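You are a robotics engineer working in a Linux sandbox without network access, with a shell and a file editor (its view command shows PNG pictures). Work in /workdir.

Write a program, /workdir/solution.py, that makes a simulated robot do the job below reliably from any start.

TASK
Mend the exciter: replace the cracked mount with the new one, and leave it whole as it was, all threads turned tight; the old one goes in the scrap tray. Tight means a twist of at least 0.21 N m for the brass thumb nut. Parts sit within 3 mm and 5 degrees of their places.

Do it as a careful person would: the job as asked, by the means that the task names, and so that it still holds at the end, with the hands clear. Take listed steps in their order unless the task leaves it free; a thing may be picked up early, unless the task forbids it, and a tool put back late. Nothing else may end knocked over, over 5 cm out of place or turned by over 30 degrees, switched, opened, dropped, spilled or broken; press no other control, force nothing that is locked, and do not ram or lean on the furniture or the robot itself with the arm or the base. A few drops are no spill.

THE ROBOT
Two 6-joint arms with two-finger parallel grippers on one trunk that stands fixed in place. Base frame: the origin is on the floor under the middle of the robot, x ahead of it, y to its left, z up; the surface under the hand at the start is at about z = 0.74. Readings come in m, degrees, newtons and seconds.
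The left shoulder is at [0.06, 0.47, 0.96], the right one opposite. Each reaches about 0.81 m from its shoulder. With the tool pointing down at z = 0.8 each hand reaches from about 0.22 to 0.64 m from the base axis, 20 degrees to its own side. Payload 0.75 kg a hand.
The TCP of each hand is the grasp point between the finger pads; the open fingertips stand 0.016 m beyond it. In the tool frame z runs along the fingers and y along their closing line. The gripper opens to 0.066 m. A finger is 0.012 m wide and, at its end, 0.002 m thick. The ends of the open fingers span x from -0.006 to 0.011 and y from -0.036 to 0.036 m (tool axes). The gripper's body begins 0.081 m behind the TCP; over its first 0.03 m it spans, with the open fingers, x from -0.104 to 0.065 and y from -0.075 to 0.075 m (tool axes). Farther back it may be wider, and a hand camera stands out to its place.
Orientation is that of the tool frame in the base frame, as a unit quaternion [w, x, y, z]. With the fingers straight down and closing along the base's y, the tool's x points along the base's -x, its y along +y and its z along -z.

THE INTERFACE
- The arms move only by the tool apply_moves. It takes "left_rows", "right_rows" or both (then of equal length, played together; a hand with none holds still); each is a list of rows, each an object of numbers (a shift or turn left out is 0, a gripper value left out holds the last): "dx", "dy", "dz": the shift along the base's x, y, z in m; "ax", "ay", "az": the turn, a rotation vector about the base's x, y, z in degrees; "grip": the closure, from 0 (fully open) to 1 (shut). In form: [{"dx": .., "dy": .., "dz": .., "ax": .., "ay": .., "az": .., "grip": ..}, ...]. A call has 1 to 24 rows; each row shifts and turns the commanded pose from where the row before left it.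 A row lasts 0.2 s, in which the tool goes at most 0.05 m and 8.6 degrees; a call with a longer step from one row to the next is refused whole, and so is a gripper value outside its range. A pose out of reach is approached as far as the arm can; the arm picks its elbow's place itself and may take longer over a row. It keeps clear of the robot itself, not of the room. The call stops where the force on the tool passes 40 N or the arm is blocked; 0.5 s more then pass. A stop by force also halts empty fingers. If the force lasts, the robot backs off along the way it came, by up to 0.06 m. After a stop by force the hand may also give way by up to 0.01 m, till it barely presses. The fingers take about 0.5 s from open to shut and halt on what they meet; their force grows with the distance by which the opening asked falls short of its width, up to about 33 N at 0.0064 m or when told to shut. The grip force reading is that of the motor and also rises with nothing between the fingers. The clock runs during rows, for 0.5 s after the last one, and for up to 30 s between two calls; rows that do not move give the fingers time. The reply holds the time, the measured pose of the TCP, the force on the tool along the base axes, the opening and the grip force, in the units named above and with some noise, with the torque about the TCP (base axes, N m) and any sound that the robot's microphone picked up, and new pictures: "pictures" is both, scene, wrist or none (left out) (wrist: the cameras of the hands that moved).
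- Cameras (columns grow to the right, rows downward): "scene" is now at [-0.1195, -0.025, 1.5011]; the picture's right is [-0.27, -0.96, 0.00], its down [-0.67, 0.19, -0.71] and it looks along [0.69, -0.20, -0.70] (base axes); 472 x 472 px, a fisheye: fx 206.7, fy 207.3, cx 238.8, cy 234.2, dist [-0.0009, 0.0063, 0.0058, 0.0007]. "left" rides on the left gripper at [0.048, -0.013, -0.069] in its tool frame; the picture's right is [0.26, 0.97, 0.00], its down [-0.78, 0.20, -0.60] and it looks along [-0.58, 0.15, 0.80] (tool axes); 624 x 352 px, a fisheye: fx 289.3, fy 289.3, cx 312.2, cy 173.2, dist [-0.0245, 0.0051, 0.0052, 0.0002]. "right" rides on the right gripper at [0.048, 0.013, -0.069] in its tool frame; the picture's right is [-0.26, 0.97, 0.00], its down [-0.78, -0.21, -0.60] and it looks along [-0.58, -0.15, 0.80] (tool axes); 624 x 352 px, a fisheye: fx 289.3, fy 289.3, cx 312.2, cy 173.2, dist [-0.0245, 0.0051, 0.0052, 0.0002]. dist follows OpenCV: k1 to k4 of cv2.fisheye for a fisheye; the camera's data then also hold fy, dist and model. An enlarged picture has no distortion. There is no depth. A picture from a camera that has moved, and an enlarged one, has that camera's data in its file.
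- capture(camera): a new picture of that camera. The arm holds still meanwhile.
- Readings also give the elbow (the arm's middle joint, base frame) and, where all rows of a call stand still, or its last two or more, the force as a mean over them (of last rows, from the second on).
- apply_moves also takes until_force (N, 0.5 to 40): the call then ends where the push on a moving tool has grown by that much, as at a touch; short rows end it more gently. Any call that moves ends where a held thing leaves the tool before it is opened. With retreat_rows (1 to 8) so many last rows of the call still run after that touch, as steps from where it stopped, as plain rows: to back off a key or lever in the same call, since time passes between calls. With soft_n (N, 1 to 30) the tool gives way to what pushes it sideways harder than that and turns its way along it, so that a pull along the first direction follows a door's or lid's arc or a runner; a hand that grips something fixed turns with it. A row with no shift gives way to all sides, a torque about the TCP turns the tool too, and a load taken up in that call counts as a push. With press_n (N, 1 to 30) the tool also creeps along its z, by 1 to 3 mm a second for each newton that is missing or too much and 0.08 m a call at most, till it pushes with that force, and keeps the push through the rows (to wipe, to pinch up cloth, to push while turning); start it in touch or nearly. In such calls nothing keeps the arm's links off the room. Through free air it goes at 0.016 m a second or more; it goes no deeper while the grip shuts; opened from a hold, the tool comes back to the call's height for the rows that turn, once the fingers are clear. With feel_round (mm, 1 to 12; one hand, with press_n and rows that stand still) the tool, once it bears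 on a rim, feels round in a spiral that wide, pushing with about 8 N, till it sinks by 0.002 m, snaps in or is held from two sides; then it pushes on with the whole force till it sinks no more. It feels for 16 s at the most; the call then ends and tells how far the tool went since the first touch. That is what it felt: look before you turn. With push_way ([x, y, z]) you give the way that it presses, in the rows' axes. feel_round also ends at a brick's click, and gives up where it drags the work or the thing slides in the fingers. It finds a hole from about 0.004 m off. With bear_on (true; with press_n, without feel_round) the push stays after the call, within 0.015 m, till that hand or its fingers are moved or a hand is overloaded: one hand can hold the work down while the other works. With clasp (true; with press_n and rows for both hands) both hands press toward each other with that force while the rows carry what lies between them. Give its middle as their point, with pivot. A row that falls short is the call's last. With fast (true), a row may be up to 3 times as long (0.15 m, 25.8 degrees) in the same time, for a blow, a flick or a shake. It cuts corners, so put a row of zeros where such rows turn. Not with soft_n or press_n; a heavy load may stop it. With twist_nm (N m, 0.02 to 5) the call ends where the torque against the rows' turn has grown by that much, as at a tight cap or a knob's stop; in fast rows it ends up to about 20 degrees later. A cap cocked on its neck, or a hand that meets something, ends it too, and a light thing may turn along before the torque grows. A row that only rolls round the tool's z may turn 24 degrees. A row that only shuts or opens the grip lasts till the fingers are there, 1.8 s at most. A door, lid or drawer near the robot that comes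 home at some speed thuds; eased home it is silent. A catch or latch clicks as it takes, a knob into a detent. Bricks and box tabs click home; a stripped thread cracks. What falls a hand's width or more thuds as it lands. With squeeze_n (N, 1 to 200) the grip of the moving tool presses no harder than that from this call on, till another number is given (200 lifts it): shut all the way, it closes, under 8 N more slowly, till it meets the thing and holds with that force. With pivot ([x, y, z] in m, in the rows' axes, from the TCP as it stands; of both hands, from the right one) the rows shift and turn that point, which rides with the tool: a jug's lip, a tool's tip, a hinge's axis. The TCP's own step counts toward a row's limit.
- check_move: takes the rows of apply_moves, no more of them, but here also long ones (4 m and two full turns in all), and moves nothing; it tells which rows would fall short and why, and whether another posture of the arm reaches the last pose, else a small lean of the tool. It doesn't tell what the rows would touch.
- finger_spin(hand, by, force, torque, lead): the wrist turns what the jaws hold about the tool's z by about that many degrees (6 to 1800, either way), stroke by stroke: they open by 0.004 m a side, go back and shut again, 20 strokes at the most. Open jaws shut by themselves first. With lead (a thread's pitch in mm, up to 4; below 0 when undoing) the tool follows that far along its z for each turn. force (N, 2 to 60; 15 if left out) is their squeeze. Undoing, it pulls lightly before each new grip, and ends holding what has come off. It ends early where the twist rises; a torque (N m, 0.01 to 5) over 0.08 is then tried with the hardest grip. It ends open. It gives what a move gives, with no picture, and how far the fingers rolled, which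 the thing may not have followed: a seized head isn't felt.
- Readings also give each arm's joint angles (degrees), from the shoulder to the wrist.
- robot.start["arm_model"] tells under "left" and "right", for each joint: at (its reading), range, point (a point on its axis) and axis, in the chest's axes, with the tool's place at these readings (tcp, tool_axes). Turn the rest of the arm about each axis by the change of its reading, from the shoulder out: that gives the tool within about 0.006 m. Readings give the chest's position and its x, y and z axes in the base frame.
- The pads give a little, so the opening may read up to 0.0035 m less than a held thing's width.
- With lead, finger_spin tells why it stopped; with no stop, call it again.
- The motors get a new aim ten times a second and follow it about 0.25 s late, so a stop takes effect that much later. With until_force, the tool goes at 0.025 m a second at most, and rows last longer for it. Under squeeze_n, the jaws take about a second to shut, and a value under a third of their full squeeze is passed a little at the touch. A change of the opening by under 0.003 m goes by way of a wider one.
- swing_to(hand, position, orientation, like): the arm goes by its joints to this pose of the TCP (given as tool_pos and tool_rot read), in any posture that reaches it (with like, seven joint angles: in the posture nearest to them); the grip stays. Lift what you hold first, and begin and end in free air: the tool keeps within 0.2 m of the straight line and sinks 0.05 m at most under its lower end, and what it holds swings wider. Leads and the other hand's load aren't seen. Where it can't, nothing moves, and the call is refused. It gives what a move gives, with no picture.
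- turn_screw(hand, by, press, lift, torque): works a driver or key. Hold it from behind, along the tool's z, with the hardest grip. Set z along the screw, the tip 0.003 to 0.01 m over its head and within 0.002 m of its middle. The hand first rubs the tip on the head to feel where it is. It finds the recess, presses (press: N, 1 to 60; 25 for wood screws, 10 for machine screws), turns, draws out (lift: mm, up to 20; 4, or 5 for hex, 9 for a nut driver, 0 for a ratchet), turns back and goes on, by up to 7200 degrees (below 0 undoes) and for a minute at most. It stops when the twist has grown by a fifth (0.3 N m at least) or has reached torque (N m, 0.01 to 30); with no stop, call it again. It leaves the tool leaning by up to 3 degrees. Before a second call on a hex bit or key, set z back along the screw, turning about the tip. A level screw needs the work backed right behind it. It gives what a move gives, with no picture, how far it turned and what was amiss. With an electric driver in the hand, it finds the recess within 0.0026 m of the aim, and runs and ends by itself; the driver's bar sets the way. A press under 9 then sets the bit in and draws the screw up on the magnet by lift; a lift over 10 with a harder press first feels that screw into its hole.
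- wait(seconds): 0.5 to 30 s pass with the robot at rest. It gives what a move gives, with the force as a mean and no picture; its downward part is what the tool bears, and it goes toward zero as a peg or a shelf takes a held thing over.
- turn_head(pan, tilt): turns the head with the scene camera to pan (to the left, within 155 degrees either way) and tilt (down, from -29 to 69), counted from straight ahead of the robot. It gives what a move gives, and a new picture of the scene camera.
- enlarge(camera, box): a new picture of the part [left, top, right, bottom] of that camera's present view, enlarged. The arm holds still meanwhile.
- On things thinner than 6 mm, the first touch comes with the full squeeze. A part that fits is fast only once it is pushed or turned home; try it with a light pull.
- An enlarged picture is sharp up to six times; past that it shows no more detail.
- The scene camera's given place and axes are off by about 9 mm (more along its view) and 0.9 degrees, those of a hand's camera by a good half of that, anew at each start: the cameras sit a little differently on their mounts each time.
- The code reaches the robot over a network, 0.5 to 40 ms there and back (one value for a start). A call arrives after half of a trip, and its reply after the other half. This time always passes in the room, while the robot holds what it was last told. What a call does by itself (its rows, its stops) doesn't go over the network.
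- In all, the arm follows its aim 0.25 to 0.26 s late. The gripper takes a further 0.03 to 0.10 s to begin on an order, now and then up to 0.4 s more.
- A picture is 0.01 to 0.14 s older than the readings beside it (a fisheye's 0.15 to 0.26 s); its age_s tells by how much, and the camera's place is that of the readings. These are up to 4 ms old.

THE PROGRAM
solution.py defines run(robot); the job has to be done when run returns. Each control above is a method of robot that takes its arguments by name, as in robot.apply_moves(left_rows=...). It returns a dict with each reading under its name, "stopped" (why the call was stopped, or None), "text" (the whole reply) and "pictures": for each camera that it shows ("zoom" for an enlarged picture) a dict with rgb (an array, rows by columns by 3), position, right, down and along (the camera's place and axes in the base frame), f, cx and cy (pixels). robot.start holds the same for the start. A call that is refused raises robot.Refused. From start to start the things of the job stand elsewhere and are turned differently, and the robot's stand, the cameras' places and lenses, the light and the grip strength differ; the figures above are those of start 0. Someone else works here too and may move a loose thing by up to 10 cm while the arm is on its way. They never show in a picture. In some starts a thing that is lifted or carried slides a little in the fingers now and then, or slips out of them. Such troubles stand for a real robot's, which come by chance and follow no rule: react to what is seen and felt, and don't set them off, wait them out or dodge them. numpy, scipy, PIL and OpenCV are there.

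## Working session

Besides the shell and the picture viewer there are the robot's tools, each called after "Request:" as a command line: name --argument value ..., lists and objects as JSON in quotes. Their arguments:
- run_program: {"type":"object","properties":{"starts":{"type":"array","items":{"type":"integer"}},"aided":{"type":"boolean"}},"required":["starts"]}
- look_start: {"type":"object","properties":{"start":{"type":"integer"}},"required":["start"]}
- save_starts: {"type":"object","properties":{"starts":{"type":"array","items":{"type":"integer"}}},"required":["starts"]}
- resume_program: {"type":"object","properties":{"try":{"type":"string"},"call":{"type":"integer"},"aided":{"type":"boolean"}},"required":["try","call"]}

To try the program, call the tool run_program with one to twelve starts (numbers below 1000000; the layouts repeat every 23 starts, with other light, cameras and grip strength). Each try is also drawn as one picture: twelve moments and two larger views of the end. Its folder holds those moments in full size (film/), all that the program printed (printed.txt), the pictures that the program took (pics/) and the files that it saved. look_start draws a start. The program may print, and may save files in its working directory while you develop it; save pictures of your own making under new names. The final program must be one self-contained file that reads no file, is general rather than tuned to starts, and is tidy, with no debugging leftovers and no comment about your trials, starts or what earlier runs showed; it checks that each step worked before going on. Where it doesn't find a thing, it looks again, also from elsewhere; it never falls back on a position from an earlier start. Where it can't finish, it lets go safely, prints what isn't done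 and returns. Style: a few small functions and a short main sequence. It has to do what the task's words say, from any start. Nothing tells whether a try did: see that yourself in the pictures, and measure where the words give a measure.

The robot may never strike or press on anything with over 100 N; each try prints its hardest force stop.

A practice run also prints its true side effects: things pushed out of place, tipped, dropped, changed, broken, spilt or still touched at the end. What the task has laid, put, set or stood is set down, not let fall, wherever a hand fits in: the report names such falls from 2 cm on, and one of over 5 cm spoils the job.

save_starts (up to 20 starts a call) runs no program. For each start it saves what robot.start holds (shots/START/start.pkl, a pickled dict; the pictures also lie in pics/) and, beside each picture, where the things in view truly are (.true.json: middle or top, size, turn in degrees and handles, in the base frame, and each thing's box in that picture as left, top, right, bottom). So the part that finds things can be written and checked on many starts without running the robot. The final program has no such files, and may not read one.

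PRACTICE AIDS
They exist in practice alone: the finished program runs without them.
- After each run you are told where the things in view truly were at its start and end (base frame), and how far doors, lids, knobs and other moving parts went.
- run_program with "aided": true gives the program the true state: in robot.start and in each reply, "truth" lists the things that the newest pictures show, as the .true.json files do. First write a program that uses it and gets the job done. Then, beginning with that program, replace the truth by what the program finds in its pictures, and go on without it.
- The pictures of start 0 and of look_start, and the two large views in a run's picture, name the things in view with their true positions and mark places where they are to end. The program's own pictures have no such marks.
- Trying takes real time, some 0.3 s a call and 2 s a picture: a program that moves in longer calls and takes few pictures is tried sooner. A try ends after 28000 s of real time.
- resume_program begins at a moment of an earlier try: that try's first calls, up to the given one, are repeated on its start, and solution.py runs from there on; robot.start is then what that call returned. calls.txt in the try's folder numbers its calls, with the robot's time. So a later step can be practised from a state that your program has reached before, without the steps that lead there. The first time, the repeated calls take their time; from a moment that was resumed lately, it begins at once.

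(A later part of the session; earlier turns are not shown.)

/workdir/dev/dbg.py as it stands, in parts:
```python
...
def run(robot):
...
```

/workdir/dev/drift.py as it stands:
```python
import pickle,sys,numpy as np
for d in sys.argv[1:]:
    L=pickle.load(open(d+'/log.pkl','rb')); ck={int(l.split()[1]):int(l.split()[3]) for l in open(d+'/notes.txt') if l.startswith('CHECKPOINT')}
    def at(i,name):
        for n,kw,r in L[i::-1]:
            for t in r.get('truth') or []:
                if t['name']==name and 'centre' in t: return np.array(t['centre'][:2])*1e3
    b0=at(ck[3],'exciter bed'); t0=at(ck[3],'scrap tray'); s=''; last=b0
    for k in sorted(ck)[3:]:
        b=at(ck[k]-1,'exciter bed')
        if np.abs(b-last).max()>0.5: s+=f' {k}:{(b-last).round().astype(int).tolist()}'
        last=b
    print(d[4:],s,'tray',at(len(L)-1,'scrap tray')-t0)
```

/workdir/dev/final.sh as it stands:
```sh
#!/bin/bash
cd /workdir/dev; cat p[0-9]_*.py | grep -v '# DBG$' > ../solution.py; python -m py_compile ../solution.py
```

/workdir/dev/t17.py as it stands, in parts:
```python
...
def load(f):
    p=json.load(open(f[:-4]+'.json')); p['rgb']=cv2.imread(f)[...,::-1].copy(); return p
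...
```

Request:
run_program --starts '[118,101,102,103,104,106,107,110,92,94,99,125]' --aided true

```text
start 118: the program ran to its end; ended at 379 s after 167 calls; force stops 0; side effects: none; picture: runs/038_start118/film.png
truly, at the start (base frame, m): exciter bed middle [0.495, 0.015, 0.791], turned -90.0 degrees; motor platform middle [0.495, 0.015, 0.817], turned -90.0 degrees; mount middle [0.398, 0.285, 0.764], turned -51.0 degrees; top bush middle [0.495, 0.093, 0.805], turned -90.0 degrees; mount middle [0.495, -0.063, 0.778], turned -90.0 degrees; top bush middle [0.495, -0.063, 0.805], turned -90.0 degrees; brass thumb nut middle [0.495, -0.063, 0.82], turned -90.0 degrees; cracked mount middle [0.495, 0.093, 0.778], turned -90.0 degrees; scrap tray top [0.47, -0.23, 0.756], turned -90.0 degrees; scrap tray middle [0.47, -0.23, 0.767], turned -90.0 degrees; exciter repair board middle [0.53, 0.015, 0.746], turned -90.0 degrees
truly, at the end (base frame, m): exciter bed middle [0.496, 0.016, 0.791], turned -90.0 degrees; motor platform middle [0.496, 0.016, 0.817], turned -90.0 degrees; mount middle [0.398, 0.285, 0.764], turned -51.0 degrees; top bush middle [0.496, 0.094, 0.805], turned -90.0 degrees; mount middle [0.496, -0.062, 0.778], turned -90.0 degrees; top bush middle [0.576, -0.043, 0.766], turned -80.0 degrees; brass thumb nut middle [0.496, 0.094, 0.82], turned -90.0 degrees; brass thumb nut middle [0.575, -0.174, 0.759], turned 143.0 degrees; cracked mount middle [0.496, 0.094, 0.778], turned -90.0 degrees; scrap tray top [0.47, -0.23, 0.756], turned -90.0 degrees; scrap tray middle [0.47, -0.23, 0.767], turned -90.0 degrees
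Could not take off the right bush: test.
Could not take off the right bush: test.
Could not take off the right bush: test.
Could not take off the right bush: test.
Could not take off the right bush: test.
Could not take off the right bush: test.
Could not take off the right bush: test.
Could not take off the right bush: test.
Could not take off the right bush: test.
Could not take off the right bush: test.
Stopped: trying to take off the right bush fails again and again. Not done: take off the right bush; take off the left nut; take off the left bush; take off the platform; find the cracked mount; put the cracked mount in the tray; put on the new mount; put on the platform; put on the left bush; screw on the left nut; put on the right bush; screw on the right nut; take the hands away.

start 101: the program ran to its end; ended at 1727 s after 842 calls; force stops 0; side effects: none; picture: runs/038_start101/film.png
truly, at the start (base frame, m): exciter bed middle [0.499, -0.079, 0.791], turned -92.0 degrees; motor platform middle [0.499, -0.079, 0.817], turned -92.0 degrees; mount middle [0.447, 0.178, 0.764], turned 0.0 degrees; mount middle [0.497, -0.157, 0.778], turned -92.0 degrees; top bush middle [0.497, -0.157, 0.805], turned -92.0 degrees; brass thumb nut middle [0.497, -0.157, 0.82], turned -92.0 degrees; scrap tray top [0.467, -0.324, 0.756], turned -92.0 degrees; scrap tray middle [0.467, -0.324, 0.767], turned -92.0 degrees; exciter repair board middle [0.534, -0.08, 0.746], turned -92.0 degrees
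truly, at the end (base frame, m): exciter bed middle [0.502, -0.079, 0.791], turned -92.0 degrees; motor platform middle [0.503, -0.078, 0.817], turned -93.0 degrees; mount middle [0.506, -0.002, 0.778], turned 19.0 degrees; top bush middle [0.506, -0.001, 0.805], turned -122.0 degrees; mount middle [0.499, -0.157, 0.778], turned -92.0 degrees; top bush middle [0.5, -0.157, 0.805], turned -90.0 degrees; brass thumb nut middle [0.506, -0.001, 0.82], turned -124.0 degrees; brass thumb nut middle [0.499, -0.157, 0.82], turned 172.0 degrees; cracked mount middle [0.472, -0.321, 0.768], turned -168.0 degrees; scrap tray top [0.47, -0.323, 0.756], turned -91.0 degrees; scrap tray middle [0.47, -0.323, 0.767], turned -91.0 degrees
The left nut is tight: 0.44 N m.
The right nut is tight: 0.40 N m.
all done

start 102: the program ran to its end; ended at 1596 s after 791 calls; force stops 0; side effects: none; picture: runs/038_start102/film.png
truly, at the start (base frame, m): exciter bed middle [0.549, 0.152, 0.791], turned -89.0 degrees; motor platform middle [0.549, 0.152, 0.817], turned -89.0 degrees; mount middle [0.471, 0.412, 0.764], turned -39.0 degrees; top bush middle [0.547, 0.23, 0.805], turned -89.0 degrees; mount middle [0.55, 0.074, 0.778], turned -89.0 degrees; top bush middle [0.55, 0.074, 0.805], turned -89.0 degrees; brass thumb nut middle [0.547, 0.23, 0.82], turned -89.0 degrees; brass thumb nut middle [0.55, 0.074, 0.82], turned -89.0 degrees; scrap tray top [0.528, -0.093, 0.756], turned -89.0 degrees; scrap tray middle [0.528, -0.093, 0.767], turned -89.0 degrees; exciter repair board middle [0.584, 0.153, 0.746], turned -89.0 degrees
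truly, at the end (base frame, m): exciter bed middle [0.552, 0.152, 0.791], turned -90.0 degrees; motor platform middle [0.553, 0.152, 0.817], turned -90.0 degrees; mount middle [0.553, 0.23, 0.778], turned -72.0 degrees; top bush middle [0.552, 0.23, 0.805], turned -94.0 degrees; mount middle [0.552, 0.074, 0.778], turned -90.0 degrees; top bush middle [0.552, 0.074, 0.805], turned -116.0 degrees; brass thumb nut middle [0.552, 0.23, 0.82], turned -102.0 degrees; brass thumb nut middle [0.552, 0.074, 0.82], turned -38.0 degrees; cracked mount middle [0.528, -0.091, 0.768], turned -178.0 degrees; scrap tray top [0.53, -0.093, 0.756], turned -89.0 degrees
The left nut is tight: 0.40 N m.
The right nut is tight: 0.35 N m.
all done

start 103: the program ran to its end; ended at 1518 s after 741 calls; force stops 0; side effects: none; picture: runs/038_start103/film.png
truly, at the start (base frame, m): exciter bed middle [0.495, 0.015, 0.791], turned -90.0 degrees; motor platform middle [0.495, 0.015, 0.817], turned -90.0 degrees; mount middle [0.436, 0.271, 0.764], turned 131.0 degrees; top bush middle [0.495, 0.093, 0.805], turned -90.0 degrees; mount middle [0.495, -0.063, 0.778], turned -90.0 degrees; top bush middle [0.495, -0.063, 0.805], turned -90.0 degrees; brass thumb nut middle [0.495, 0.093, 0.82], turned -90.0 degrees; brass thumb nut middle [0.495, -0.063, 0.82], turned -90.0 degrees; cracked mount middle [0.495, 0.093, 0.778], turned -90.0 degrees; scrap tray top [0.47, -0.23, 0.756], turned -90.0 degrees; scrap tray middle [0.47, -0.23, 0.767], turned -90.0 degrees; exciter repair board middle [0.53, 0.015, 0.746], turned -90.0 degrees
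truly, at the end (base frame, m): exciter bed middle [0.509, 0.017, 0.791], turned -88.0 degrees; motor platform middle [0.509, 0.016, 0.817], turned -87.0 degrees; top bush middle [0.506, 0.094, 0.805], turned -89.0 degrees; mount middle [0.512, -0.061, 0.778], turned -88.0 degrees; brass thumb nut middle [0.506, 0.095, 0.82], turned 47.0 degrees; cracked mount middle [0.474, -0.229, 0.768], turned -131.0 degrees; scrap tray top [0.473, -0.229, 0.756], turned -90.0 degrees; scrap tray middle [0.473, -0.229, 0.767], turned -90.0 degrees
The left nut is tight: 0.38 N m.
The right nut is tight: 0.34 N m.
all done

start 104: the program ran to its end; ended at 1553 s after 771 calls; force stops 0; side effects: none; picture: runs/038_start104/film.png
truly, at the start (base frame, m): exciter bed middle [0.553, 0.139, 0.791], turned -91.0 degrees; motor platform middle [0.553, 0.139, 0.817], turned -91.0 degrees; mount middle [0.48, 0.4, 0.764], turned 108.0 degrees; top bush middle [0.554, 0.217, 0.805], turned -91.0 degrees; mount middle [0.552, 0.061, 0.778], turned -91.0 degrees; top bush middle [0.552, 0.061, 0.805], turned -91.0 degrees; brass thumb nut middle [0.554, 0.217, 0.82], turned -91.0 degrees; brass thumb nut middle [0.552, 0.061, 0.82], turned -91.0 degrees; cracked mount middle [0.554, 0.217, 0.778], turned -91.0 degrees; scrap tray top [0.523, -0.106, 0.756], turned -91.0 degrees; scrap tray middle [0.523, -0.106, 0.767], turned -91.0 degrees; exciter repair board middle [0.588, 0.138, 0.746], turned -91.0 degrees
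truly, at the end (base frame, m): exciter bed middle [0.557, 0.138, 0.791], turned -92.0 degrees; motor platform middle [0.557, 0.137, 0.817], turned -92.0 degrees; top bush middle [0.56, 0.215, 0.805], turned -96.0 degrees; mount middle [0.553, 0.06, 0.778], turned -92.0 degrees; top bush middle [0.554, 0.059, 0.805], turned -97.0 degrees; brass thumb nut middle [0.56, 0.216, 0.82], turned -118.0 degrees; brass thumb nut middle [0.554, 0.06, 0.82], turned 114.0 degrees; cracked mount middle [0.526, -0.102, 0.768], turned 179.0 degrees; scrap tray top [0.527, -0.105, 0.756], turned -91.0 degrees
The left nut is tight: 0.39 N m.
The right nut is tight: 0.39 N m.
all done

start 106: the program ran to its end; ended at 1649 s after 808 calls; force stops 0; side effects: none; picture: runs/038_start106/film.png
truly, at the start (base frame, m): exciter bed middle [0.49, -0.072, 0.791], turned -91.0 degrees; motor platform middle [0.49, -0.072, 0.817], turned -91.0 degrees; mount middle [0.396, 0.2, 0.764], turned 8.0 degrees; top bush middle [0.491, 0.006, 0.805], turned -91.0 degrees; mount middle [0.489, -0.15, 0.778], turned -91.0 degrees; top bush middle [0.489, -0.15, 0.805], turned -91.0 degrees; brass thumb nut middle [0.491, 0.006, 0.82], turned -91.0 degrees; brass thumb nut middle [0.489, -0.15, 0.82], turned -91.0 degrees; cracked mount middle [0.491, 0.006, 0.778], turned -91.0 degrees; scrap tray top [0.463, -0.317, 0.756], turned -91.0 degrees; exciter repair board middle [0.525, -0.072, 0.746], turned -91.0 degrees; scrap tray middle [0.463, -0.317, 0.767], turned -91.0 degrees
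truly, at the end (base frame, m): exciter bed middle [0.494, -0.07, 0.791], turned -90.0 degrees; motor platform middle [0.494, -0.069, 0.817], turned -90.0 degrees; mount middle [0.494, 0.008, 0.778], turned -29.0 degrees; top bush middle [0.494, 0.008, 0.805], turned -121.0 degrees; mount middle [0.493, -0.148, 0.778], turned -90.0 degrees; top bush middle [0.494, -0.148, 0.805], turned -105.0 degrees; brass thumb nut middle [0.493, 0.008, 0.82], turned 151.0 degrees; brass thumb nut middle [0.494, -0.148, 0.82], turned -170.0 degrees; cracked mount middle [0.466, -0.314, 0.768], turned -147.0 degrees; scrap tray top [0.467, -0.315, 0.756], turned -90.0 degrees; scrap tray middle [0.467, -0.315, 0.767], turned -90.0 degrees
The left nut is tight: 0.43 N m.
The right nut is tight: 0.36 N m.
all done

start 107: the program ran to its end; ended at 1551 s after 786 calls; force stops 0; side effects: none; picture: runs/038_start107/film.png
truly, at the start (base frame, m): exciter bed middle [0.494, -0.011, 0.791], turned -89.0 degrees; motor platform middle [0.494, -0.011, 0.817], turned -89.0 degrees; mount middle [0.441, 0.282, 0.764], turned 23.0 degrees; top bush middle [0.492, 0.067, 0.805], turned -89.0 degrees; mount middle [0.496, -0.089, 0.778], turned -89.0 degrees; top bush middle [0.496, -0.089, 0.805], turned -89.0 degrees; brass thumb nut middle [0.492, 0.067, 0.82], turned -89.0 degrees; brass thumb nut middle [0.496, -0.089, 0.82], turned -89.0 degrees; cracked mount middle [0.492, 0.067, 0.778], turned -89.0 degrees; scrap tray top [0.474, -0.256, 0.756], turned -89.0 degrees; scrap tray middle [0.474, -0.256, 0.767], turned -89.0 degrees; exciter repair board middle [0.529, -0.01, 0.746], turned -89.0 degrees
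truly, at the end (base frame, m): exciter bed middle [0.503, -0.012, 0.791], turned -88.0 degrees; motor platform middle [0.504, -0.013, 0.817], turned -88.0 degrees; mount middle [0.501, 0.065, 0.778], turned 22.0 degrees; top bush middle [0.501, 0.065, 0.805], turned -88.0 degrees; mount middle [0.506, -0.09, 0.778], turned -88.0 degrees; top bush middle [0.506, -0.091, 0.805], turned -88.0 degrees; brass thumb nut middle [0.5, 0.066, 0.82], turned -152.0 degrees; cracked mount middle [0.476, -0.256, 0.768], turned -143.0 degrees; scrap tray top [0.476, -0.255, 0.756], turned -89.0 degrees; scrap tray middle [0.476, -0.255, 0.767], turned -89.0 degrees
Could not take off the left nut: the left hand was stopped in row 11 (left hand): the held thing left the tool; the commanded pose is now the measured one.
Could not put on the new mount: the new mount is not where it was.
The left nut is tight: 0.36 N m.
The right nut is tight: 0.48 N m.
all done

start 110: the program ran to its end; ended at 1526 s after 771 calls; force stops 0; side effects: none; picture: runs/038_start110/film.png
truly, at the start (base frame, m): exciter bed middle [0.492, 0.024, 0.791], turned -90.0 degrees; motor platform middle [0.492, 0.024, 0.817], turned -90.0 degrees; mount middle [0.394, 0.302, 0.764], turned 161.0 degrees; top bush middle [0.492, 0.102, 0.805], turned -90.0 degrees; mount middle [0.493, -0.054, 0.778], turned -90.0 degrees; top bush middle [0.493, -0.054, 0.805], turned -90.0 degrees; brass thumb nut middle [0.492, 0.102, 0.82], turned -90.0 degrees; brass thumb nut middle [0.493, -0.054, 0.82], turned -90.0 degrees; cracked mount middle [0.492, 0.102, 0.778], turned -90.0 degrees; scrap tray top [0.469, -0.222, 0.756], turned -90.0 degrees; scrap tray middle [0.469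, -0.222, 0.767], turned -90.0 degrees; exciter repair board middle [0.527, 0.024, 0.746], turned -90.0 degrees
truly, at the end (base frame, m): exciter bed middle [0.501, 0.022, 0.791], turned -88.0 degrees; motor platform middle [0.502, 0.022, 0.817], turned -88.0 degrees; top bush middle [0.5, 0.1, 0.805], turned -88.0 degrees; mount middle [0.503, -0.056, 0.778], turned -89.0 degrees; brass thumb nut middle [0.499, 0.1, 0.82], turned -172.0 degrees; cracked mount middle [0.468, -0.219, 0.768], turned -140.0 degrees; scrap tray top [0.471, -0.221, 0.756], turned -90.0 degrees; scrap tray middle [0.471, -0.221, 0.767], turned -90.0 degrees
The left nut is tight: 0.36 N m.
The right nut is tight: 0.41 N m.
all done

start 92: the program ran to its end; ended at 1635 s after 800 calls; force stops 0; side effects: none; picture: runs/038_start92/film.png
truly, at the start (base frame, m): exciter bed middle [0.495, -0.085, 0.791], turned -90.0 degrees; motor platform middle [0.495, -0.085, 0.817], turned -90.0 degrees; mount middle [0.381, 0.117, 0.759], turned -5.0 degrees; top bush middle [0.495, -0.007, 0.805], turned -90.0 degrees; mount middle [0.495, -0.163, 0.778], turned -90.0 degrees; top bush middle [0.495, -0.163, 0.805], turned -90.0 degrees; brass thumb nut middle [0.495, -0.007, 0.82], turned -90.0 degrees; brass thumb nut middle [0.495, -0.163, 0.82], turned -90.0 degrees; cracked mount middle [0.495, -0.007, 0.778], turned -90.0 degrees; scrap tray top [0.47, -0.33, 0.756], turned -90.0 degrees; scrap tray middle [0.47, -0.33, 0.767], turned -90.0 degrees; exciter repair board middle [0.53, -0.085, 0.746], turned -90.0 degrees
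truly, at the end (base frame, m): exciter bed middle [0.498, -0.083, 0.791], turned -89.0 degrees; motor platform middle [0.499, -0.082, 0.817], turned -89.0 degrees; mount middle [0.498, -0.005, 0.778], turned -22.0 degrees; top bush middle [0.498, -0.005, 0.805], turned -35.0 degrees; mount middle [0.5, -0.161, 0.778], turned -89.0 degrees; top bush middle [0.5, -0.16, 0.805], turned -73.0 degrees; brass thumb nut middle [0.497, -0.005, 0.82], turned 175.0 degrees; brass thumb nut middle [0.5, -0.161, 0.82], turned -176.0 degrees; cracked mount middle [0.47, -0.321, 0.768], turned -161.0 degrees; scrap tray top [0.471, -0.329, 0.756], turned -90.0 degrees; scrap tray middle [0.471, -0.329, 0.767], turned -90.0 degrees
The left nut is tight: 0.35 N m.
The right nut is tight: 0.37 N m.
all done

start 94: the program ran to its end; ended at 853 s after 351 calls; force stops 1, the hardest at 40 N; side effects: ex cracked is still touched; picture: runs/038_start94/film.png
truly, at the start (base frame, m): exciter bed middle [0.493, -0.011, 0.791], turned -91.0 degrees; motor platform middle [0.493, -0.011, 0.817], turned -91.0 degrees; mount middle [0.379, 0.029, 0.759], turned -176.0 degrees; top bush middle [0.494, 0.067, 0.805], turned -91.0 degrees; mount middle [0.492, -0.089, 0.778], turned -91.0 degrees; top bush middle [0.492, -0.089, 0.805], turned -91.0 degrees; brass thumb nut middle [0.494, 0.067, 0.82], turned -91.0 degrees; cracked mount middle [0.494, 0.067, 0.778], turned -91.0 degrees; scrap tray top [0.465, -0.256, 0.756], turned -91.0 degrees; scrap tray middle [0.465, -0.256, 0.767], turned -91.0 degrees; exciter repair board middle [0.528, -0.012, 0.746], turned -91.0 degrees
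truly, at the end (base frame, m): exciter bed middle [0.492, -0.017, 0.791], turned -90.0 degrees; motor platform middle [0.613, -0.211, 0.779], turned -106.0 degrees; mount middle [0.379, 0.029, 0.759], turned -176.0 degrees; top bush middle [0.575, 0.196, 0.759], turned -78.0 degrees; mount middle [0.493, -0.095, 0.778], turned -89.0 degrees; top bush middle [0.54, -0.162, 0.759], turned -99.0 degrees; brass thumb nut middle [0.505, 0.167, 0.759], turned 168.0 degrees; brass thumb nut middle [0.493, -0.161, 0.759], turned -75.0 degrees; cracked mount middle [0.493, 0.066, 0.893], turned -92.0 degrees; scrap tray top [0.466, -0.256, 0.756], turned -91.0 degrees; exciter repair board middle [0.529, -0.012, 0.746], turned -91.0 degrees; exciter leaflet middle [0.793, -0.043, 0.873], turned -86.0 degrees; scrap tray middle [0.466, -0.256, 0.767], turned -91.0 degrees; red t-shirt middle [0.786, 0.335, 0.751]
Could not put the cracked mount in the tray: the right hand was stopped in row 7 (right hand): the force on the tool passed its limit at 40 N (the readings are from after the stop); the commanded pose is now the measured one.
Could not put the cracked mount in the tray: the right hand was stopped in row 7 (right hand): the arm was blocked; the commanded pose is now the measured one.
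Could not put the cracked mount in the tray: a pose is out of the right arm's reach.
Could not put the cracked mount in the tray: a pose is out of the right arm's reach.
Could not put the cracked mount in the tray: a pose is out of the right arm's reach.
Could not put the cracked mount in the tray: a pose is out of the right arm's reach.
Could not put the cracked mount in the tray: a pose is out of the right arm's reach.
Could not put the cracked mount in the tray: a pose is out of the right arm's reach.
Could not put the cracked mount in the tray: a pose is out of the right arm's reach.
Could not put the cracked mount in the tray: a pose is out of the right arm's reach.
FAILED put the cracked mount in the tray 
                            ~~~~~~~^^^^^^^^^^^^^^^^^^^^^
  File "solution.py", line 1356, in attempt
    raise Trouble(f"trying to {words} fails again and again")
<run_path>.Trouble: trying to put the cracked mount in the tray fails again and again

start 99: the program ran to its end; ended at 1637 s after 801 calls; force stops 0; side effects: none; picture: runs/038_start99/film.png
truly, at the start (base frame, m): exciter bed middle [0.493, -0.077, 0.791], turned -90.0 degrees; motor platform middle [0.493, -0.077, 0.817], turned -90.0 degrees; mount middle [0.461, 0.203, 0.764], turned 117.0 degrees; top bush middle [0.494, 0.001, 0.805], turned -90.0 degrees; mount middle [0.493, -0.155, 0.778], turned -90.0 degrees; top bush middle [0.493, -0.155, 0.805], turned -90.0 degrees; brass thumb nut middle [0.494, 0.001, 0.82], turned -90.0 degrees; brass thumb nut middle [0.493, -0.155, 0.82], turned -90.0 degrees; cracked mount middle [0.494, 0.001, 0.778], turned -90.0 degrees; scrap tray top [0.466, -0.321, 0.756], turned -90.0 degrees; scrap tray middle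 [0.466, -0.321, 0.767], turned -90.0 degrees; exciter repair board middle [0.528, -0.077, 0.746], turned -90.0 degrees; exciter leaflet middle [0.783, -0.118, 0.873], turned -89.0 degrees
truly, at the end (base frame, m): exciter bed middle [0.497, -0.073, 0.791], turned -89.0 degrees; motor platform middle [0.497, -0.072, 0.817], turned -89.0 degrees; mount middle [0.495, 0.006, 0.778], turned 134.0 degrees; top bush middle [0.496, 0.004, 0.805], turned -90.0 degrees; mount middle [0.498, -0.151, 0.778], turned -89.0 degrees; top bush middle [0.499, -0.15, 0.805], turned -89.0 degrees; brass thumb nut middle [0.496, 0.005, 0.82], turned -121.0 degrees; brass thumb nut middle [0.498, -0.151, 0.82], turned -139.0 degrees; cracked mount middle [0.469, -0.32, 0.768], turned -148.0 degrees; scrap tray top [0.469, -0.32, 0.756], turned -90.0 degrees; scrap tray middle [0.469, -0.32, 0.767], turned -90.0 degrees
The left nut is tight: 0.34 N m.
The right nut is tight: 0.35 N m.
all done

start 125: the program ran to its end; ended at 1686 s after 880 calls; force stops 0; side effects: none; picture: runs/038_start125/film.png
truly, at the start (base frame, m): exciter bed middle [0.549, 0.152, 0.791], turned -89.0 degrees; motor platform middle [0.549, 0.152, 0.817], turned -89.0 degrees; mount middle [0.471, 0.412, 0.764], turned -39.0 degrees; top bush middle [0.547, 0.23, 0.805], turned -89.0 degrees; mount middle [0.55, 0.074, 0.778], turned -89.0 degrees; top bush middle [0.55, 0.074, 0.805], turned -89.0 degrees; brass thumb nut middle [0.547, 0.23, 0.82], turned -89.0 degrees; brass thumb nut middle [0.55, 0.074, 0.82], turned -89.0 degrees; cracked mount middle [0.547, 0.23, 0.778], turned -89.0 degrees; scrap tray top [0.528, -0.093, 0.756], turned -89.0 degrees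; scrap tray middle [0.528, -0.093, 0.767], turned -89.0 degrees; exciter repair board middle [0.584, 0.153, 0.746], turned -89.0 degrees
truly, at the end (base frame, m): exciter bed middle [0.552, 0.152, 0.791], turned -91.0 degrees; motor platform middle [0.552, 0.151, 0.817], turned -91.0 degrees; mount middle [0.552, 0.23, 0.778], turned -74.0 degrees; top bush middle [0.553, 0.229, 0.805], turned -94.0 degrees; mount middle [0.551, 0.074, 0.778], turned -91.0 degrees; top bush middle [0.551, 0.074, 0.805], turned -93.0 degrees; brass thumb nut middle [0.552, 0.23, 0.82], turned 63.0 degrees; brass thumb nut middle [0.551, 0.074, 0.82], turned 94.0 degrees; cracked mount middle [0.528, -0.089, 0.768], turned -179.0 degrees; scrap tray top [0.53, -0.093, 0.756], turned -89.0 degrees
The left nut is tight: 0.35 N m.
The right nut is tight: 0.39 N m.
all done
```

```bash
cd /workdir/runs
awk '/STEP 10/,0' 038_start94/notes.txt | sed 's/sag \[[^]]*\] fr \[[^]]*\]//' | cut -c1-220 | head -40; echo; for r in 036_start2 037_start15 038_start107; do echo == $r; awk '/STEP 10/,/STEP 11/' $r/notes.txt | grep -A2 '^shut\|PLAN' | grep -v '^--' | sed 's/sag \[[^]]*\] fr \[[^]]*\]//' | cut -c1-200 | head -7; done
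```

```text
STEP 10 put the cracked mount in the tray
PLAN left mount [-25.0 -245.5 4.1] 5.59 right 35 51.89 -1.39
   mv r - short [-0.1 -0.0 0.1 0.3 -0.3 -0.5] ways [1.0 -1.0] dq [65.2 -61.5] q3 57  miss [0.8 -0.3 0.2 0.1 -0.1 0.2] 
   mv r - short [-0.1 -0.0 0.2 -0.3 -0.3 0.3] ways [1.0 1.0] dq [3.2 2.1] q3 59  miss [1.3 -0.7 -0.2 0.1 -0.2 -0.2] 
look right [0.5 0.4 1.6 -0.2 0.1 -0.1] 0.85
  locate bed [0.1 0.1 -0.2 -0.0 0.0 -0.1] -> [3.8 -0.1 0.2] 0.78
  shot 48
   mv r - short [-0.1 -0.0 0.2 0.0 -0.2 0.2] ways [1.0 -1.0] dq [6.6 -7.8] q3 52  miss [0.6 -0.7 -0.6 0.1 0.1 -0.3] 
look right [0.4 0.1 -0.1 0.0 0.1 -0.2] 0.79
  locate bed [0.3 0.1 -0.1 -0.0 0.0 0.2] -> [4.1 -0.0 0.1] 0.69
  shot 49
   settle 0 [0.3 -0.8 -18.5 0.1 -0.0 -0.2]
   mv r - short [-0.1 0.2 -0.4 0.5 0.4 -0.6] ways [1.0 1.0] dq [1.5 0.9] q3 52  miss [0.2 0.2 0.1 -0.1 0.2 0.2] 
   settle 0 [0.2 0.2 0.1 -0.1 0.2 0.2]
at r tip [5.4 77.7 27.0] z [20.5 25.8] F [3.3 3.3 3.6] Tz -0.01 gap 54.30 0.10 q6 -2.0 t 692.0 
shut r tip [5.0 77.9 25.7] z [20.4 26.0] F [-4.9 -6.7 4.2] Tz -0.03 gap 38.80 8.20 q6 -2.2 t 694.2 
STOPPED stopped in row 7 (right hand): the force on the tool passed its limit at 40 N (the readings are from after the stop); the commanded pose is now the measured one
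TROUBLE scrap the right hand was stopped in row 7 (right hand): the force on the tool passed its limit at 40 N (the readings are from after the stop); the commanded pose is now the measured one
SPOT left mount 2.89 [-30.0 240.0] 0.00
STOPPED stopped in row 7 (right hand): the arm was blocked; the commanded pose is now the measured one
TROUBLE scrap the right hand was stopped in row 7 (right hand): the arm was blocked; the commanded pose is now the measured one
SPOT left mount 2.99 [-30.0 240.0] 0.00
   mv r - short [-0.0 0.4 2.1 0.2 -0.5 0.1] ways [-1.0 -1.0] dq [-3.3 -6.6] q3 42  miss [-4.1 -4.5 -18.2 -1.4 1.4 -0.1] 
TROUBLE scrap a pose is out of the right arm's reach
SPOT left mount 3.30 [-30.0 240.0] 0.00
TROUBLE scrap a pose is out of the right arm's reach
SPOT left mount 3.29 [-30.0 240.0] 0.00
TROUBLE scrap a pose is out of the right arm's reach
SPOT left mount 3.30 [-30.0 240.0] 0.00
TROUBLE scrap a pose is out of the right arm's reach
SPOT left mount 3.30 [-30.0 240.0] 0.00
TROUBLE scrap a pose is out of the right arm's reach
SPOT left mount 3.30 [-30.0 240.0] 0.00
TROUBLE scrap a pose is out of the right arm's reach
SPOT left mount 3.30 [-30.0 240.0] 0.00
TROUBLE scrap a pose is out of the right arm's reach
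SPOT left mount 3.29 [-30.0 240.0] 0.00
TROUBLE scrap a pose is out of the right arm's reach
Traceback (most recent call last):
  File "solution.py", line 1458, in run

== 036_start2
PLAN left mount [-25.0 -245.3 4.1] 5.13 right 35 51.57 -2.17
   mv r - short [-0.0 0.0 0.0 0.0 -0.5 -0.0] ways [1.0 -1.0] dq [65.1 -59.8] q3 57  miss [1.3 0.9 0.7 0.4 -0.3 -0.0] 
   mv r - short [0.0 -0.1 0.2 -0.1 -0.5 -0.2] ways [1.0 1.0] dq [3.4 1.9] q3 59  miss [0.3 0.8 1.2 0.2 -0.4 0.3] 
shut r tip [4.1 76.9 26.5] z [20.3 25.2] F [-6.4 -7.0 -0.9] Tz -0.02 gap 38.40 7.60 q6 -0.6 t 717.1 
   mv r - short [-0.1 0.1 0.1 0.3 -0.2 -0.4] ways [-1.0 -1.0] dq [-7.6 -4.3] q3 48  miss [0.2 0.3 -0.8 0.1 0.0 0.2] 
lifted r tip [3.9 77.9 127.7] z [20.4 25.5] F [16.2 18.3 -1.6] Tz -0.03 gap 38.40 30.90 q6 -0.5 t 721.5 
== 037_start15
PLAN left mount [-17.2 10.4 14.6] 1.71 left 25 -43.02 -33.82
   mv l - short [0.1 -0.0 0.1 -0.4 -0.3 0.1] ways [1.0 -1.0] dq [55.5 -41.0] q3 78  miss [0.4 0.1 -0.2 0.1 -0.3 -0.1] 
   mv l - short [-0.0 0.1 -0.2 0.1 0.2 -0.6] ways [1.0 1.0] dq [3.1 2.4] q3 80  miss [-0.1 -0.0 -0.4 0.2 0.0 -0.4] 
shut l tip [4.6 77.7 27.0] z [17.9 -16.7] F [-3.2 3.1 4.1] Tz 0.04 gap 39.10 8.00 q6 1.1 t 680.5 
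   mv l - short [0.0 -0.2 0.3 -0.7 -0.5 0.6] ways [-1.0 -1.0] dq [-8.4 -4.4] q3 73  miss [1.3 0.8 0.4 -0.0 -0.5 0.3] 
lifted l tip [4.0 77.2 122.3] z [17.6 -16.7] F [1.5 -1.4 -7.1] Tz 0.01 gap 38.60 31.40 q6 0.3 t 684.3 
PLAN left mount [-25.1 -245.3 4.1] 2.09 right 25 46.51 -4.13
== 038_start107
PLAN left mount [-25.1 -245.3 4.0] 9.99 right 35 49.93 -3.78
   mv r - short [-0.0 -0.2 0.3 -0.2 -0.6 0.1] ways [1.0 -1.0] dq [67.4 -64.5] q3 57  miss [1.1 -0.1 1.0 0.3 -0.4 -0.1] 
   mv r - short [-0.1 0.0 0.4 -0.3 -0.4 0.3] ways [1.0 1.0] dq [3.0 2.1] q3 59  miss [0.6 -1.3 -2.2 -0.1 -0.1 -0.2] 
shut r tip [3.7 78.5 25.4] z [21.1 25.2] F [-1.4 0.7 4.3] Tz 0.05 gap 38.90 8.10 q6 2.9 t 759.0 
   mv r - short [-0.1 0.5 -0.1 0.1 -0.5 0.1] ways [-1.0 -1.0] dq [-8.1 -3.9] q3 47  miss [1.6 -0.1 -4.3 0.1 0.1 -0.2] 
lifted r tip [2.1 78.7 126.4] z [21.1 25.1] F [2.1 1.3 -7.0] Tz 0.00 gap 38.50 30.80 q6 3.4 t 763.4 
```

View /workdir/runs/038_start94/film.png

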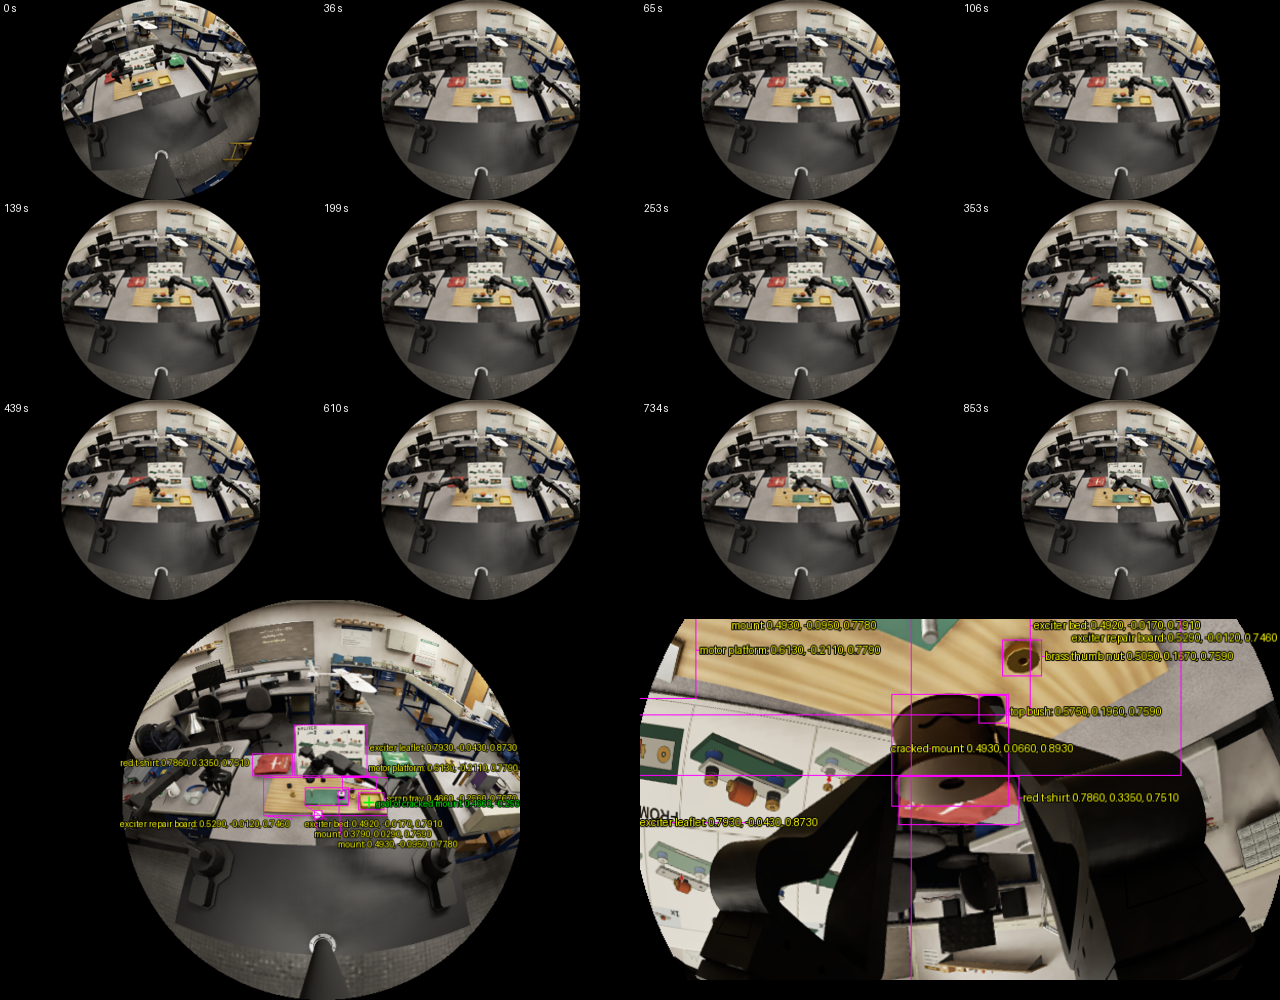

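```bash
cd /workdir/runs; python - <<'EOF'
import pickle,numpy as np
np.set_printoptions(precision=1,suppress=True,linewidth=200)
L=pickle.load(open('/workdir/runs/038_start94/log.pkl','rb'))
for i,(n,kw,o) in enumerate(L):
    if i<325 or 'right_tool_pos' not in o: continue
    rows=kw.get('right_rows')
    T={t['name']:np.array(t['centre'])*1e3 for t in o.get('truth') or [] if 'centre' in t}
    print(i,n,len(rows or []),'dz',round(sum(r.get('dz',0) for r in rows or [])*1e3),np.array(o['right_tool_pos'])*1e3,'F',np.array(o['right_contact_force']),'gap',o['right_finger_gap'],o['right_gripper_force'],np.array(o['right_joint angles'])[[1,3,5]],T.get('cracked mount'),T.get('exciter bed'),(o['stopped'] or '')[:60],o['clock'])
    if i>340: break
EOF
```

```text
325 apply_moves 8 dz -47 [488.   45.  840.2] F [2.2 2.4 3.4] gap 0.0543 0.1 [50.7 59.2 34.1] [500.  66. 778.] [497. -11. 791.]  684.4
326 apply_moves 1 dz 0 [487.9  44.8 839.8] F [2.3 1.6 4.3] gap 0.0543 0.0 [50.7 59.3 34.1] [500.  66. 778.] [497. -11. 791.]  685.2
327 apply_moves 8 dz -21 [499.4  58.  814.6] F [-12.5 -15.7   2.2] gap 0.0543 0.2 [57.3 51.4 35.1] [500.  66. 778.] [497. -11. 791.]  688.2
328 apply_moves 1 dz 0 [499.4  58.  814.6] F [-11.9 -15.2   1.5] gap 0.0543 0.0 [57.4 51.4 35.1] [500.  66. 778.] [497. -11. 791.]  688.9
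329 apply_moves 7 dz -23 [499.9  56.6 796. ] F [3.3 3.3 3.6] gap 0.0543 0.1 [58.8 52.4 32.4] [500.  66. 778.] [497. -11. 791.]  692.0
330 apply_moves 3 dz 0 [499.6  56.7 794.8] F [-4.9 -6.7  4.2] gap 0.0388 8.2 [58.8 52.5 32.1] [499.  67. 778.] [497. -11. 791.]  694.2
331 apply_moves 14 dz 135 [491.7  53.5 798.6] F [-1.6 -0.9  0.5] gap 0.0388 8.1 [58.2 51.7 36.6] [492.  62. 781.] [492. -16. 791.] stopped in row 7 (right hand): the force on the tool passed  696.1
332 apply_moves 1 dz 0 [492.   53.6 798.7] F [-1.7 -2.2  0.7] gap 0.0382 31.8 [58.2 51.7 36.5] [492.  62. 781.] [492. -16. 791.]  697.3
333 apply_moves 11 dz 138 [490.   54.4 838.3] F [-0.5 -1.4  0.4] gap 0.0382 32.2 [56.4 46.5 46.2] [491.  61. 821.] [492. -17. 791.] stopped in row 7 (right hand): the arm was blocked; the comm 713.8
334 apply_moves 1 dz 0 [490.1  54.4 838.3] F [-0.4  1.3  0.2] gap 0.0382 32.1 [56.5 46.4 46.2] [491.  61. 821.] [492. -17. 791.]  714.8
335 apply_moves 10 dz 98 [493.1  59.5 909.3] F [ 1.5  0.3 -6.8] gap 0.0382 31.3 [53.1 39.8 54.1] [496.  66. 892.] [492. -17. 791.]  733.7
336 swing_to 0 dz 0 [493.5  59.2 909.5] F [ 2.5  2.5 -0.9] gap 0.0382 32.0 [53.2 39.8 54.1] [496.  66. 892.] [492. -17. 791.]  734.5
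337 apply_moves 1 dz 0 [493.5  59.3 909.5] F [2.2 3.2 0. ] gap 0.0382 31.9 [53.1 39.8 54.1] [496.  66. 892.] [492. -17. 791.]  735.3
338 swing_to 0 dz 0 [492.8  59.7 909.6] F [ 5.6  5.6 -0.2] gap 0.0382 31.9 [53.1 39.8 54.1] [495.  66. 892.] [492. -17. 791.]  749.6
339 apply_moves 1 dz 0 [492.7  59.7 909.5] F [ 4.7  5.7 -0.5] gap 0.0382 31.6 [53.1 39.9 54.1] [495.  66. 892.] [492. -17. 791.]  750.4
340 swing_to 0 dz 0 [492.6  59.2 909.3] F [ -9.8 -10.5  -3.6] gap 0.0382 32.1 [53.  40.1 54.1] [495.  66. 892.] [492. -17. 791.]  766.2
341 apply_moves 1 dz 0 [492.6  59.3 909.5] F [ -8.2 -10.2  -3.9] gap 0.0382 32.2 [53.  40.  54.1] [495.  66. 892.] [492. -17. 791.]  767.0
```

```bash
cd /workdir/runs; python ../dev/drift.py 038_start{101,102,103,104,106,107,110,92,99,125} | cut -c1-200; awk '/STEP 16/,0' 038_start103/notes.txt | grep 'stroke\|gripped\|nipped\|NIP\|TRUE\|GAUGE' | sed 's/ z \[[^]]*\]//' | cut -c1-120 | grep -v GAUGE | paste - - | cut -c1-200 | tail -32
```

```text
start101  4:[2, 1] 6:[1, -1] 10:[-1, 0] 11:[1, -1] 14:[1, 0] 16:[-1, 1] tray [3. 1.]
start102  6:[2, 0] 12:[0, -1] 14:[1, 0] 16:[0, 1] tray [2. 0.]
start103  4:[1, 1] 6:[2, 0] 11:[1, -1] 14:[1, 0] 16:[9, 2] tray [3. 1.]
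start104  4:[0, -1] 6:[2, 0] 8:[0, 1] 13:[0, -1] 14:[1, 0] 15:[1, 0] tray [4. 1.]
start106  4:[1, 1] 6:[-1, 0] 10:[0, -1] 14:[2, 1] 16:[2, 1] tray [4. 2.]
start107  4:[1, 1] 6:[2, 0] 8:[-1, 0] 12:[2, -2] 14:[1, -1] 16:[4, 1] tray [2. 1.]
start110  4:[1, 1] 6:[2, -1] 10:[-1, 0] 12:[1, -1] 14:[1, -2] 16:[5, 1] tray [2. 1.]
start92  4:[2, 1] 7:[-1, 0] 14:[1, 1] 16:[1, 0] tray [1. 1.]
start99  4:[2, 2] 6:[-1, 0] 14:[1, 1] 16:[2, 1] tray [3. 1.]
start125  4:[1, 0] 6:[1, 0] 14:[2, -1] 16:[-1, 1] tray [2. 0.]
  stroke r tip [-1.1 -79.8 69.9] F [-11.4 -10.9 -2.6] Tz 0.08 gap 28.20 10.40 q6 50.8 t 1338.0 	     TRUE bed [500.0 15.0] -91.00 nut 828.00 154.00
  stroke r tip [0.4 -80.0 69.9] F [-0.2 -0.7 -0.2] Tz 0.04 gap 28.20 10.30 q6 52.0 t 1342.5 	     TRUE bed [500.0 15.0] -91.00 nut 827.00 62.00
  stroke r tip [-0.4 -79.8 69.1] F [-6.3 -5.5 0.2] Tz 0.05 gap 27.90 11.40 q6 51.9 t 1347.1 	     TRUE bed [500.0 15.0] -91.00 nut 827.00 333.00
  stroke r tip [-0.3 -79.9 69.6] F [6.9 8.0 1.4] Tz 0.07 gap 28.50 11.90 q6 50.6 t 1353.5 	     TRUE bed [500.0 15.0] -91.00 nut 827.00 244.00
  stroke r tip [-1.2 -79.6 68.4] F [-1.3 0.6 -0.2] Tz 0.07 gap 28.00 10.80 q6 51.4 t 1358.2 	     TRUE bed [500.0 15.0] -91.00 nut 826.00 154.00
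  stroke r tip [-0.0 -79.7 69.2] F [-0.9 1.3 0.6] Tz 0.06 gap 28.20 10.90 q6 50.1 t 1366.0 	     TRUE bed [501.0 15.0] -91.00 nut 826.00 64.00
  stroke r tip [-0.2 -79.6 70.5] F [-14.1 -10.5 -2.0] Tz 0.08 gap 28.50 12.00 q6 51.5 t 1370.2 	     TRUE bed [501.0 15.0] -91.00 nut 826.00 333.00
  stroke r tip [0.3 -79.6 69.7] F [-1.4 -0.3 0.2] Tz 0.05 gap 28.10 12.40 q6 51.8 t 1375.0 	     TRUE bed [501.0 15.0] -91.00 nut 825.00 243.00
  stroke r tip [0.1 -79.4 69.7] F [-8.2 -5.7 0.2] Tz 0.11 gap 28.40 12.20 q6 51.0 t 1379.4 	     TRUE bed [501.0 15.0] -91.00 nut 825.00 154.00
  stroke r tip [-0.1 -79.8 70.3] F [-9.3 -6.4 0.1] Tz 0.08 gap 28.20 11.50 q6 51.5 t 1384.1 	     TRUE bed [501.0 15.0] -91.00 nut 825.00 63.00
  stroke r tip [2.0 -79.6 71.2] F [0.5 2.8 2.0] Tz 0.03 gap 28.30 11.80 q6 50.1 t 1394.0 	     TRUE bed [501.0 15.0] -91.00 nut 824.00 334.00
  stroke r tip [2.6 -79.6 70.5] F [-8.1 -5.1 0.0] Tz 0.06 gap 28.20 11.80 q6 51.4 t 1398.7 	     TRUE bed [502.0 15.0] -90.00 nut 824.00 242.00
  stroke r tip [2.6 -79.9 72.0] F [-2.1 1.0 0.3] Tz 0.01 gap 28.40 11.30 q6 50.7 t 1403.2 	     TRUE bed [502.0 15.0] -90.00 nut 824.00 153.00
  stroke r tip [3.6 -79.8 72.1] F [4.8 4.9 0.2] Tz -0.02 gap 28.40 12.60 q6 51.4 t 1407.7 	     TRUE bed [503.0 15.0] -90.00 nut 823.00 61.00
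  stroke r tip [3.8 -79.9 72.4] F [-5.6 -4.4 0.3] Tz 0.03 gap 28.30 11.80 q6 50.8 t 1412.2 	     TRUE bed [503.0 15.0] -90.00 nut 823.00 332.00
  stroke r tip [3.5 -79.0 67.3] F [5.1 7.3 1.7] Tz 0.05 gap 28.60 11.50 q6 51.1 t 1422.4 	     TRUE bed [503.0 15.0] -90.00 nut 823.00 243.00
  stroke r tip [5.7 -79.0 68.0] F [0.7 2.8 -0.3] Tz 0.04 gap 28.20 12.20 q6 49.7 t 1428.1 	     TRUE bed [504.0 15.0] -90.00 nut 823.00 153.00
  stroke r tip [5.6 -78.9 67.7] F [-5.5 -3.3 0.2] Tz 0.04 gap 28.80 12.10 q6 51.1 t 1432.3 	     TRUE bed [504.0 15.0] -89.00 nut 822.00 61.00
  stroke r tip [7.4 -79.3 68.8] F [-0.1 2.5 -0.1] Tz 0.05 gap 28.40 11.70 q6 50.6 t 1436.8 	     TRUE bed [505.0 16.0] -89.00 nut 822.00 331.00
  stroke r tip [6.6 -79.2 68.5] F [-1.5 0.3 -0.6] Tz 0.06 gap 28.70 10.80 q6 50.9 t 1441.3 	     TRUE bed [505.0 16.0] -89.00 nut 822.00 241.00
  stroke r tip [7.2 -79.5 69.6] F [-8.8 -7.1 0.1] Tz 0.04 gap 28.50 12.50 q6 50.3 t 1453.2 	     TRUE bed [505.0 16.0] -89.00 nut 821.00 152.00
  stroke r tip [8.8 -79.7 70.2] F [-2.7 0.4 -0.5] Tz 0.03 gap 28.40 12.90 q6 50.4 t 1462.8 	     TRUE bed [506.0 16.0] -89.00 nut 821.00 62.00
  stroke r tip [8.1 -79.3 69.4] F [-12.9 -11.1 -1.3] Tz 0.05 gap 28.40 12.80 q6 50.2 t 1472.2 	     TRUE bed [506.0 16.0] -89.00 nut 821.00 332.00
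  stroke r tip [8.5 -79.5 69.3] F [-0.2 0.6 -0.3] Tz 0.16 gap 28.70 12.50 q6 50.8 t 1481.7 	     TRUE bed [506.0 16.0] -89.00 nut 820.00 243.00
  stroke r tip [6.9 -83.6 66.4] F [1.4 1.8 1.3] Tz 0.00 gap 26.50 8.70 q6 7.5 t 1488.3 ['stopped in row 9 (right hand): 	     TRUE bed [509.0 17.0] -88.00 nut 820.00 234.00
  gripped r tip [16.0 -76.4 68.4] F [-14.7 -10.9 1.0] Tz -0.04 gap 28.70 33.30 q6 -22.6 t 1498.5 	     TRUE bed [509.0 17.0] -88.00 nut 820.00 234.00
  nipped 0.23 r tip [15.7 -76.7 68.4] F [9.3 5.8 -1.7] Tz 0.27 gap 28.80 33.10 q6 -17.4 t 1500.5 	     TRUE bed [509.0 17.0] -88.00 nut 820.00 230.00
  nipped 0.32 r tip [15.8 -76.9 68.2] F [5.5 2.8 -1.6] Tz 0.36 gap 28.80 32.70 q6 -11.7 t 1502.5 	     TRUE bed [509.0 17.0] -88.00 nut 820.00 226.00
  nipped 0.34 r tip [16.3 -76.9 68.4] F [9.6 7.1 0.6] Tz 0.33 gap 28.90 32.90 q6 -5.9 t 1504.4 	     TRUE bed [509.0 17.0] -88.00 nut 820.00 225.00
NIP 0.34	
```

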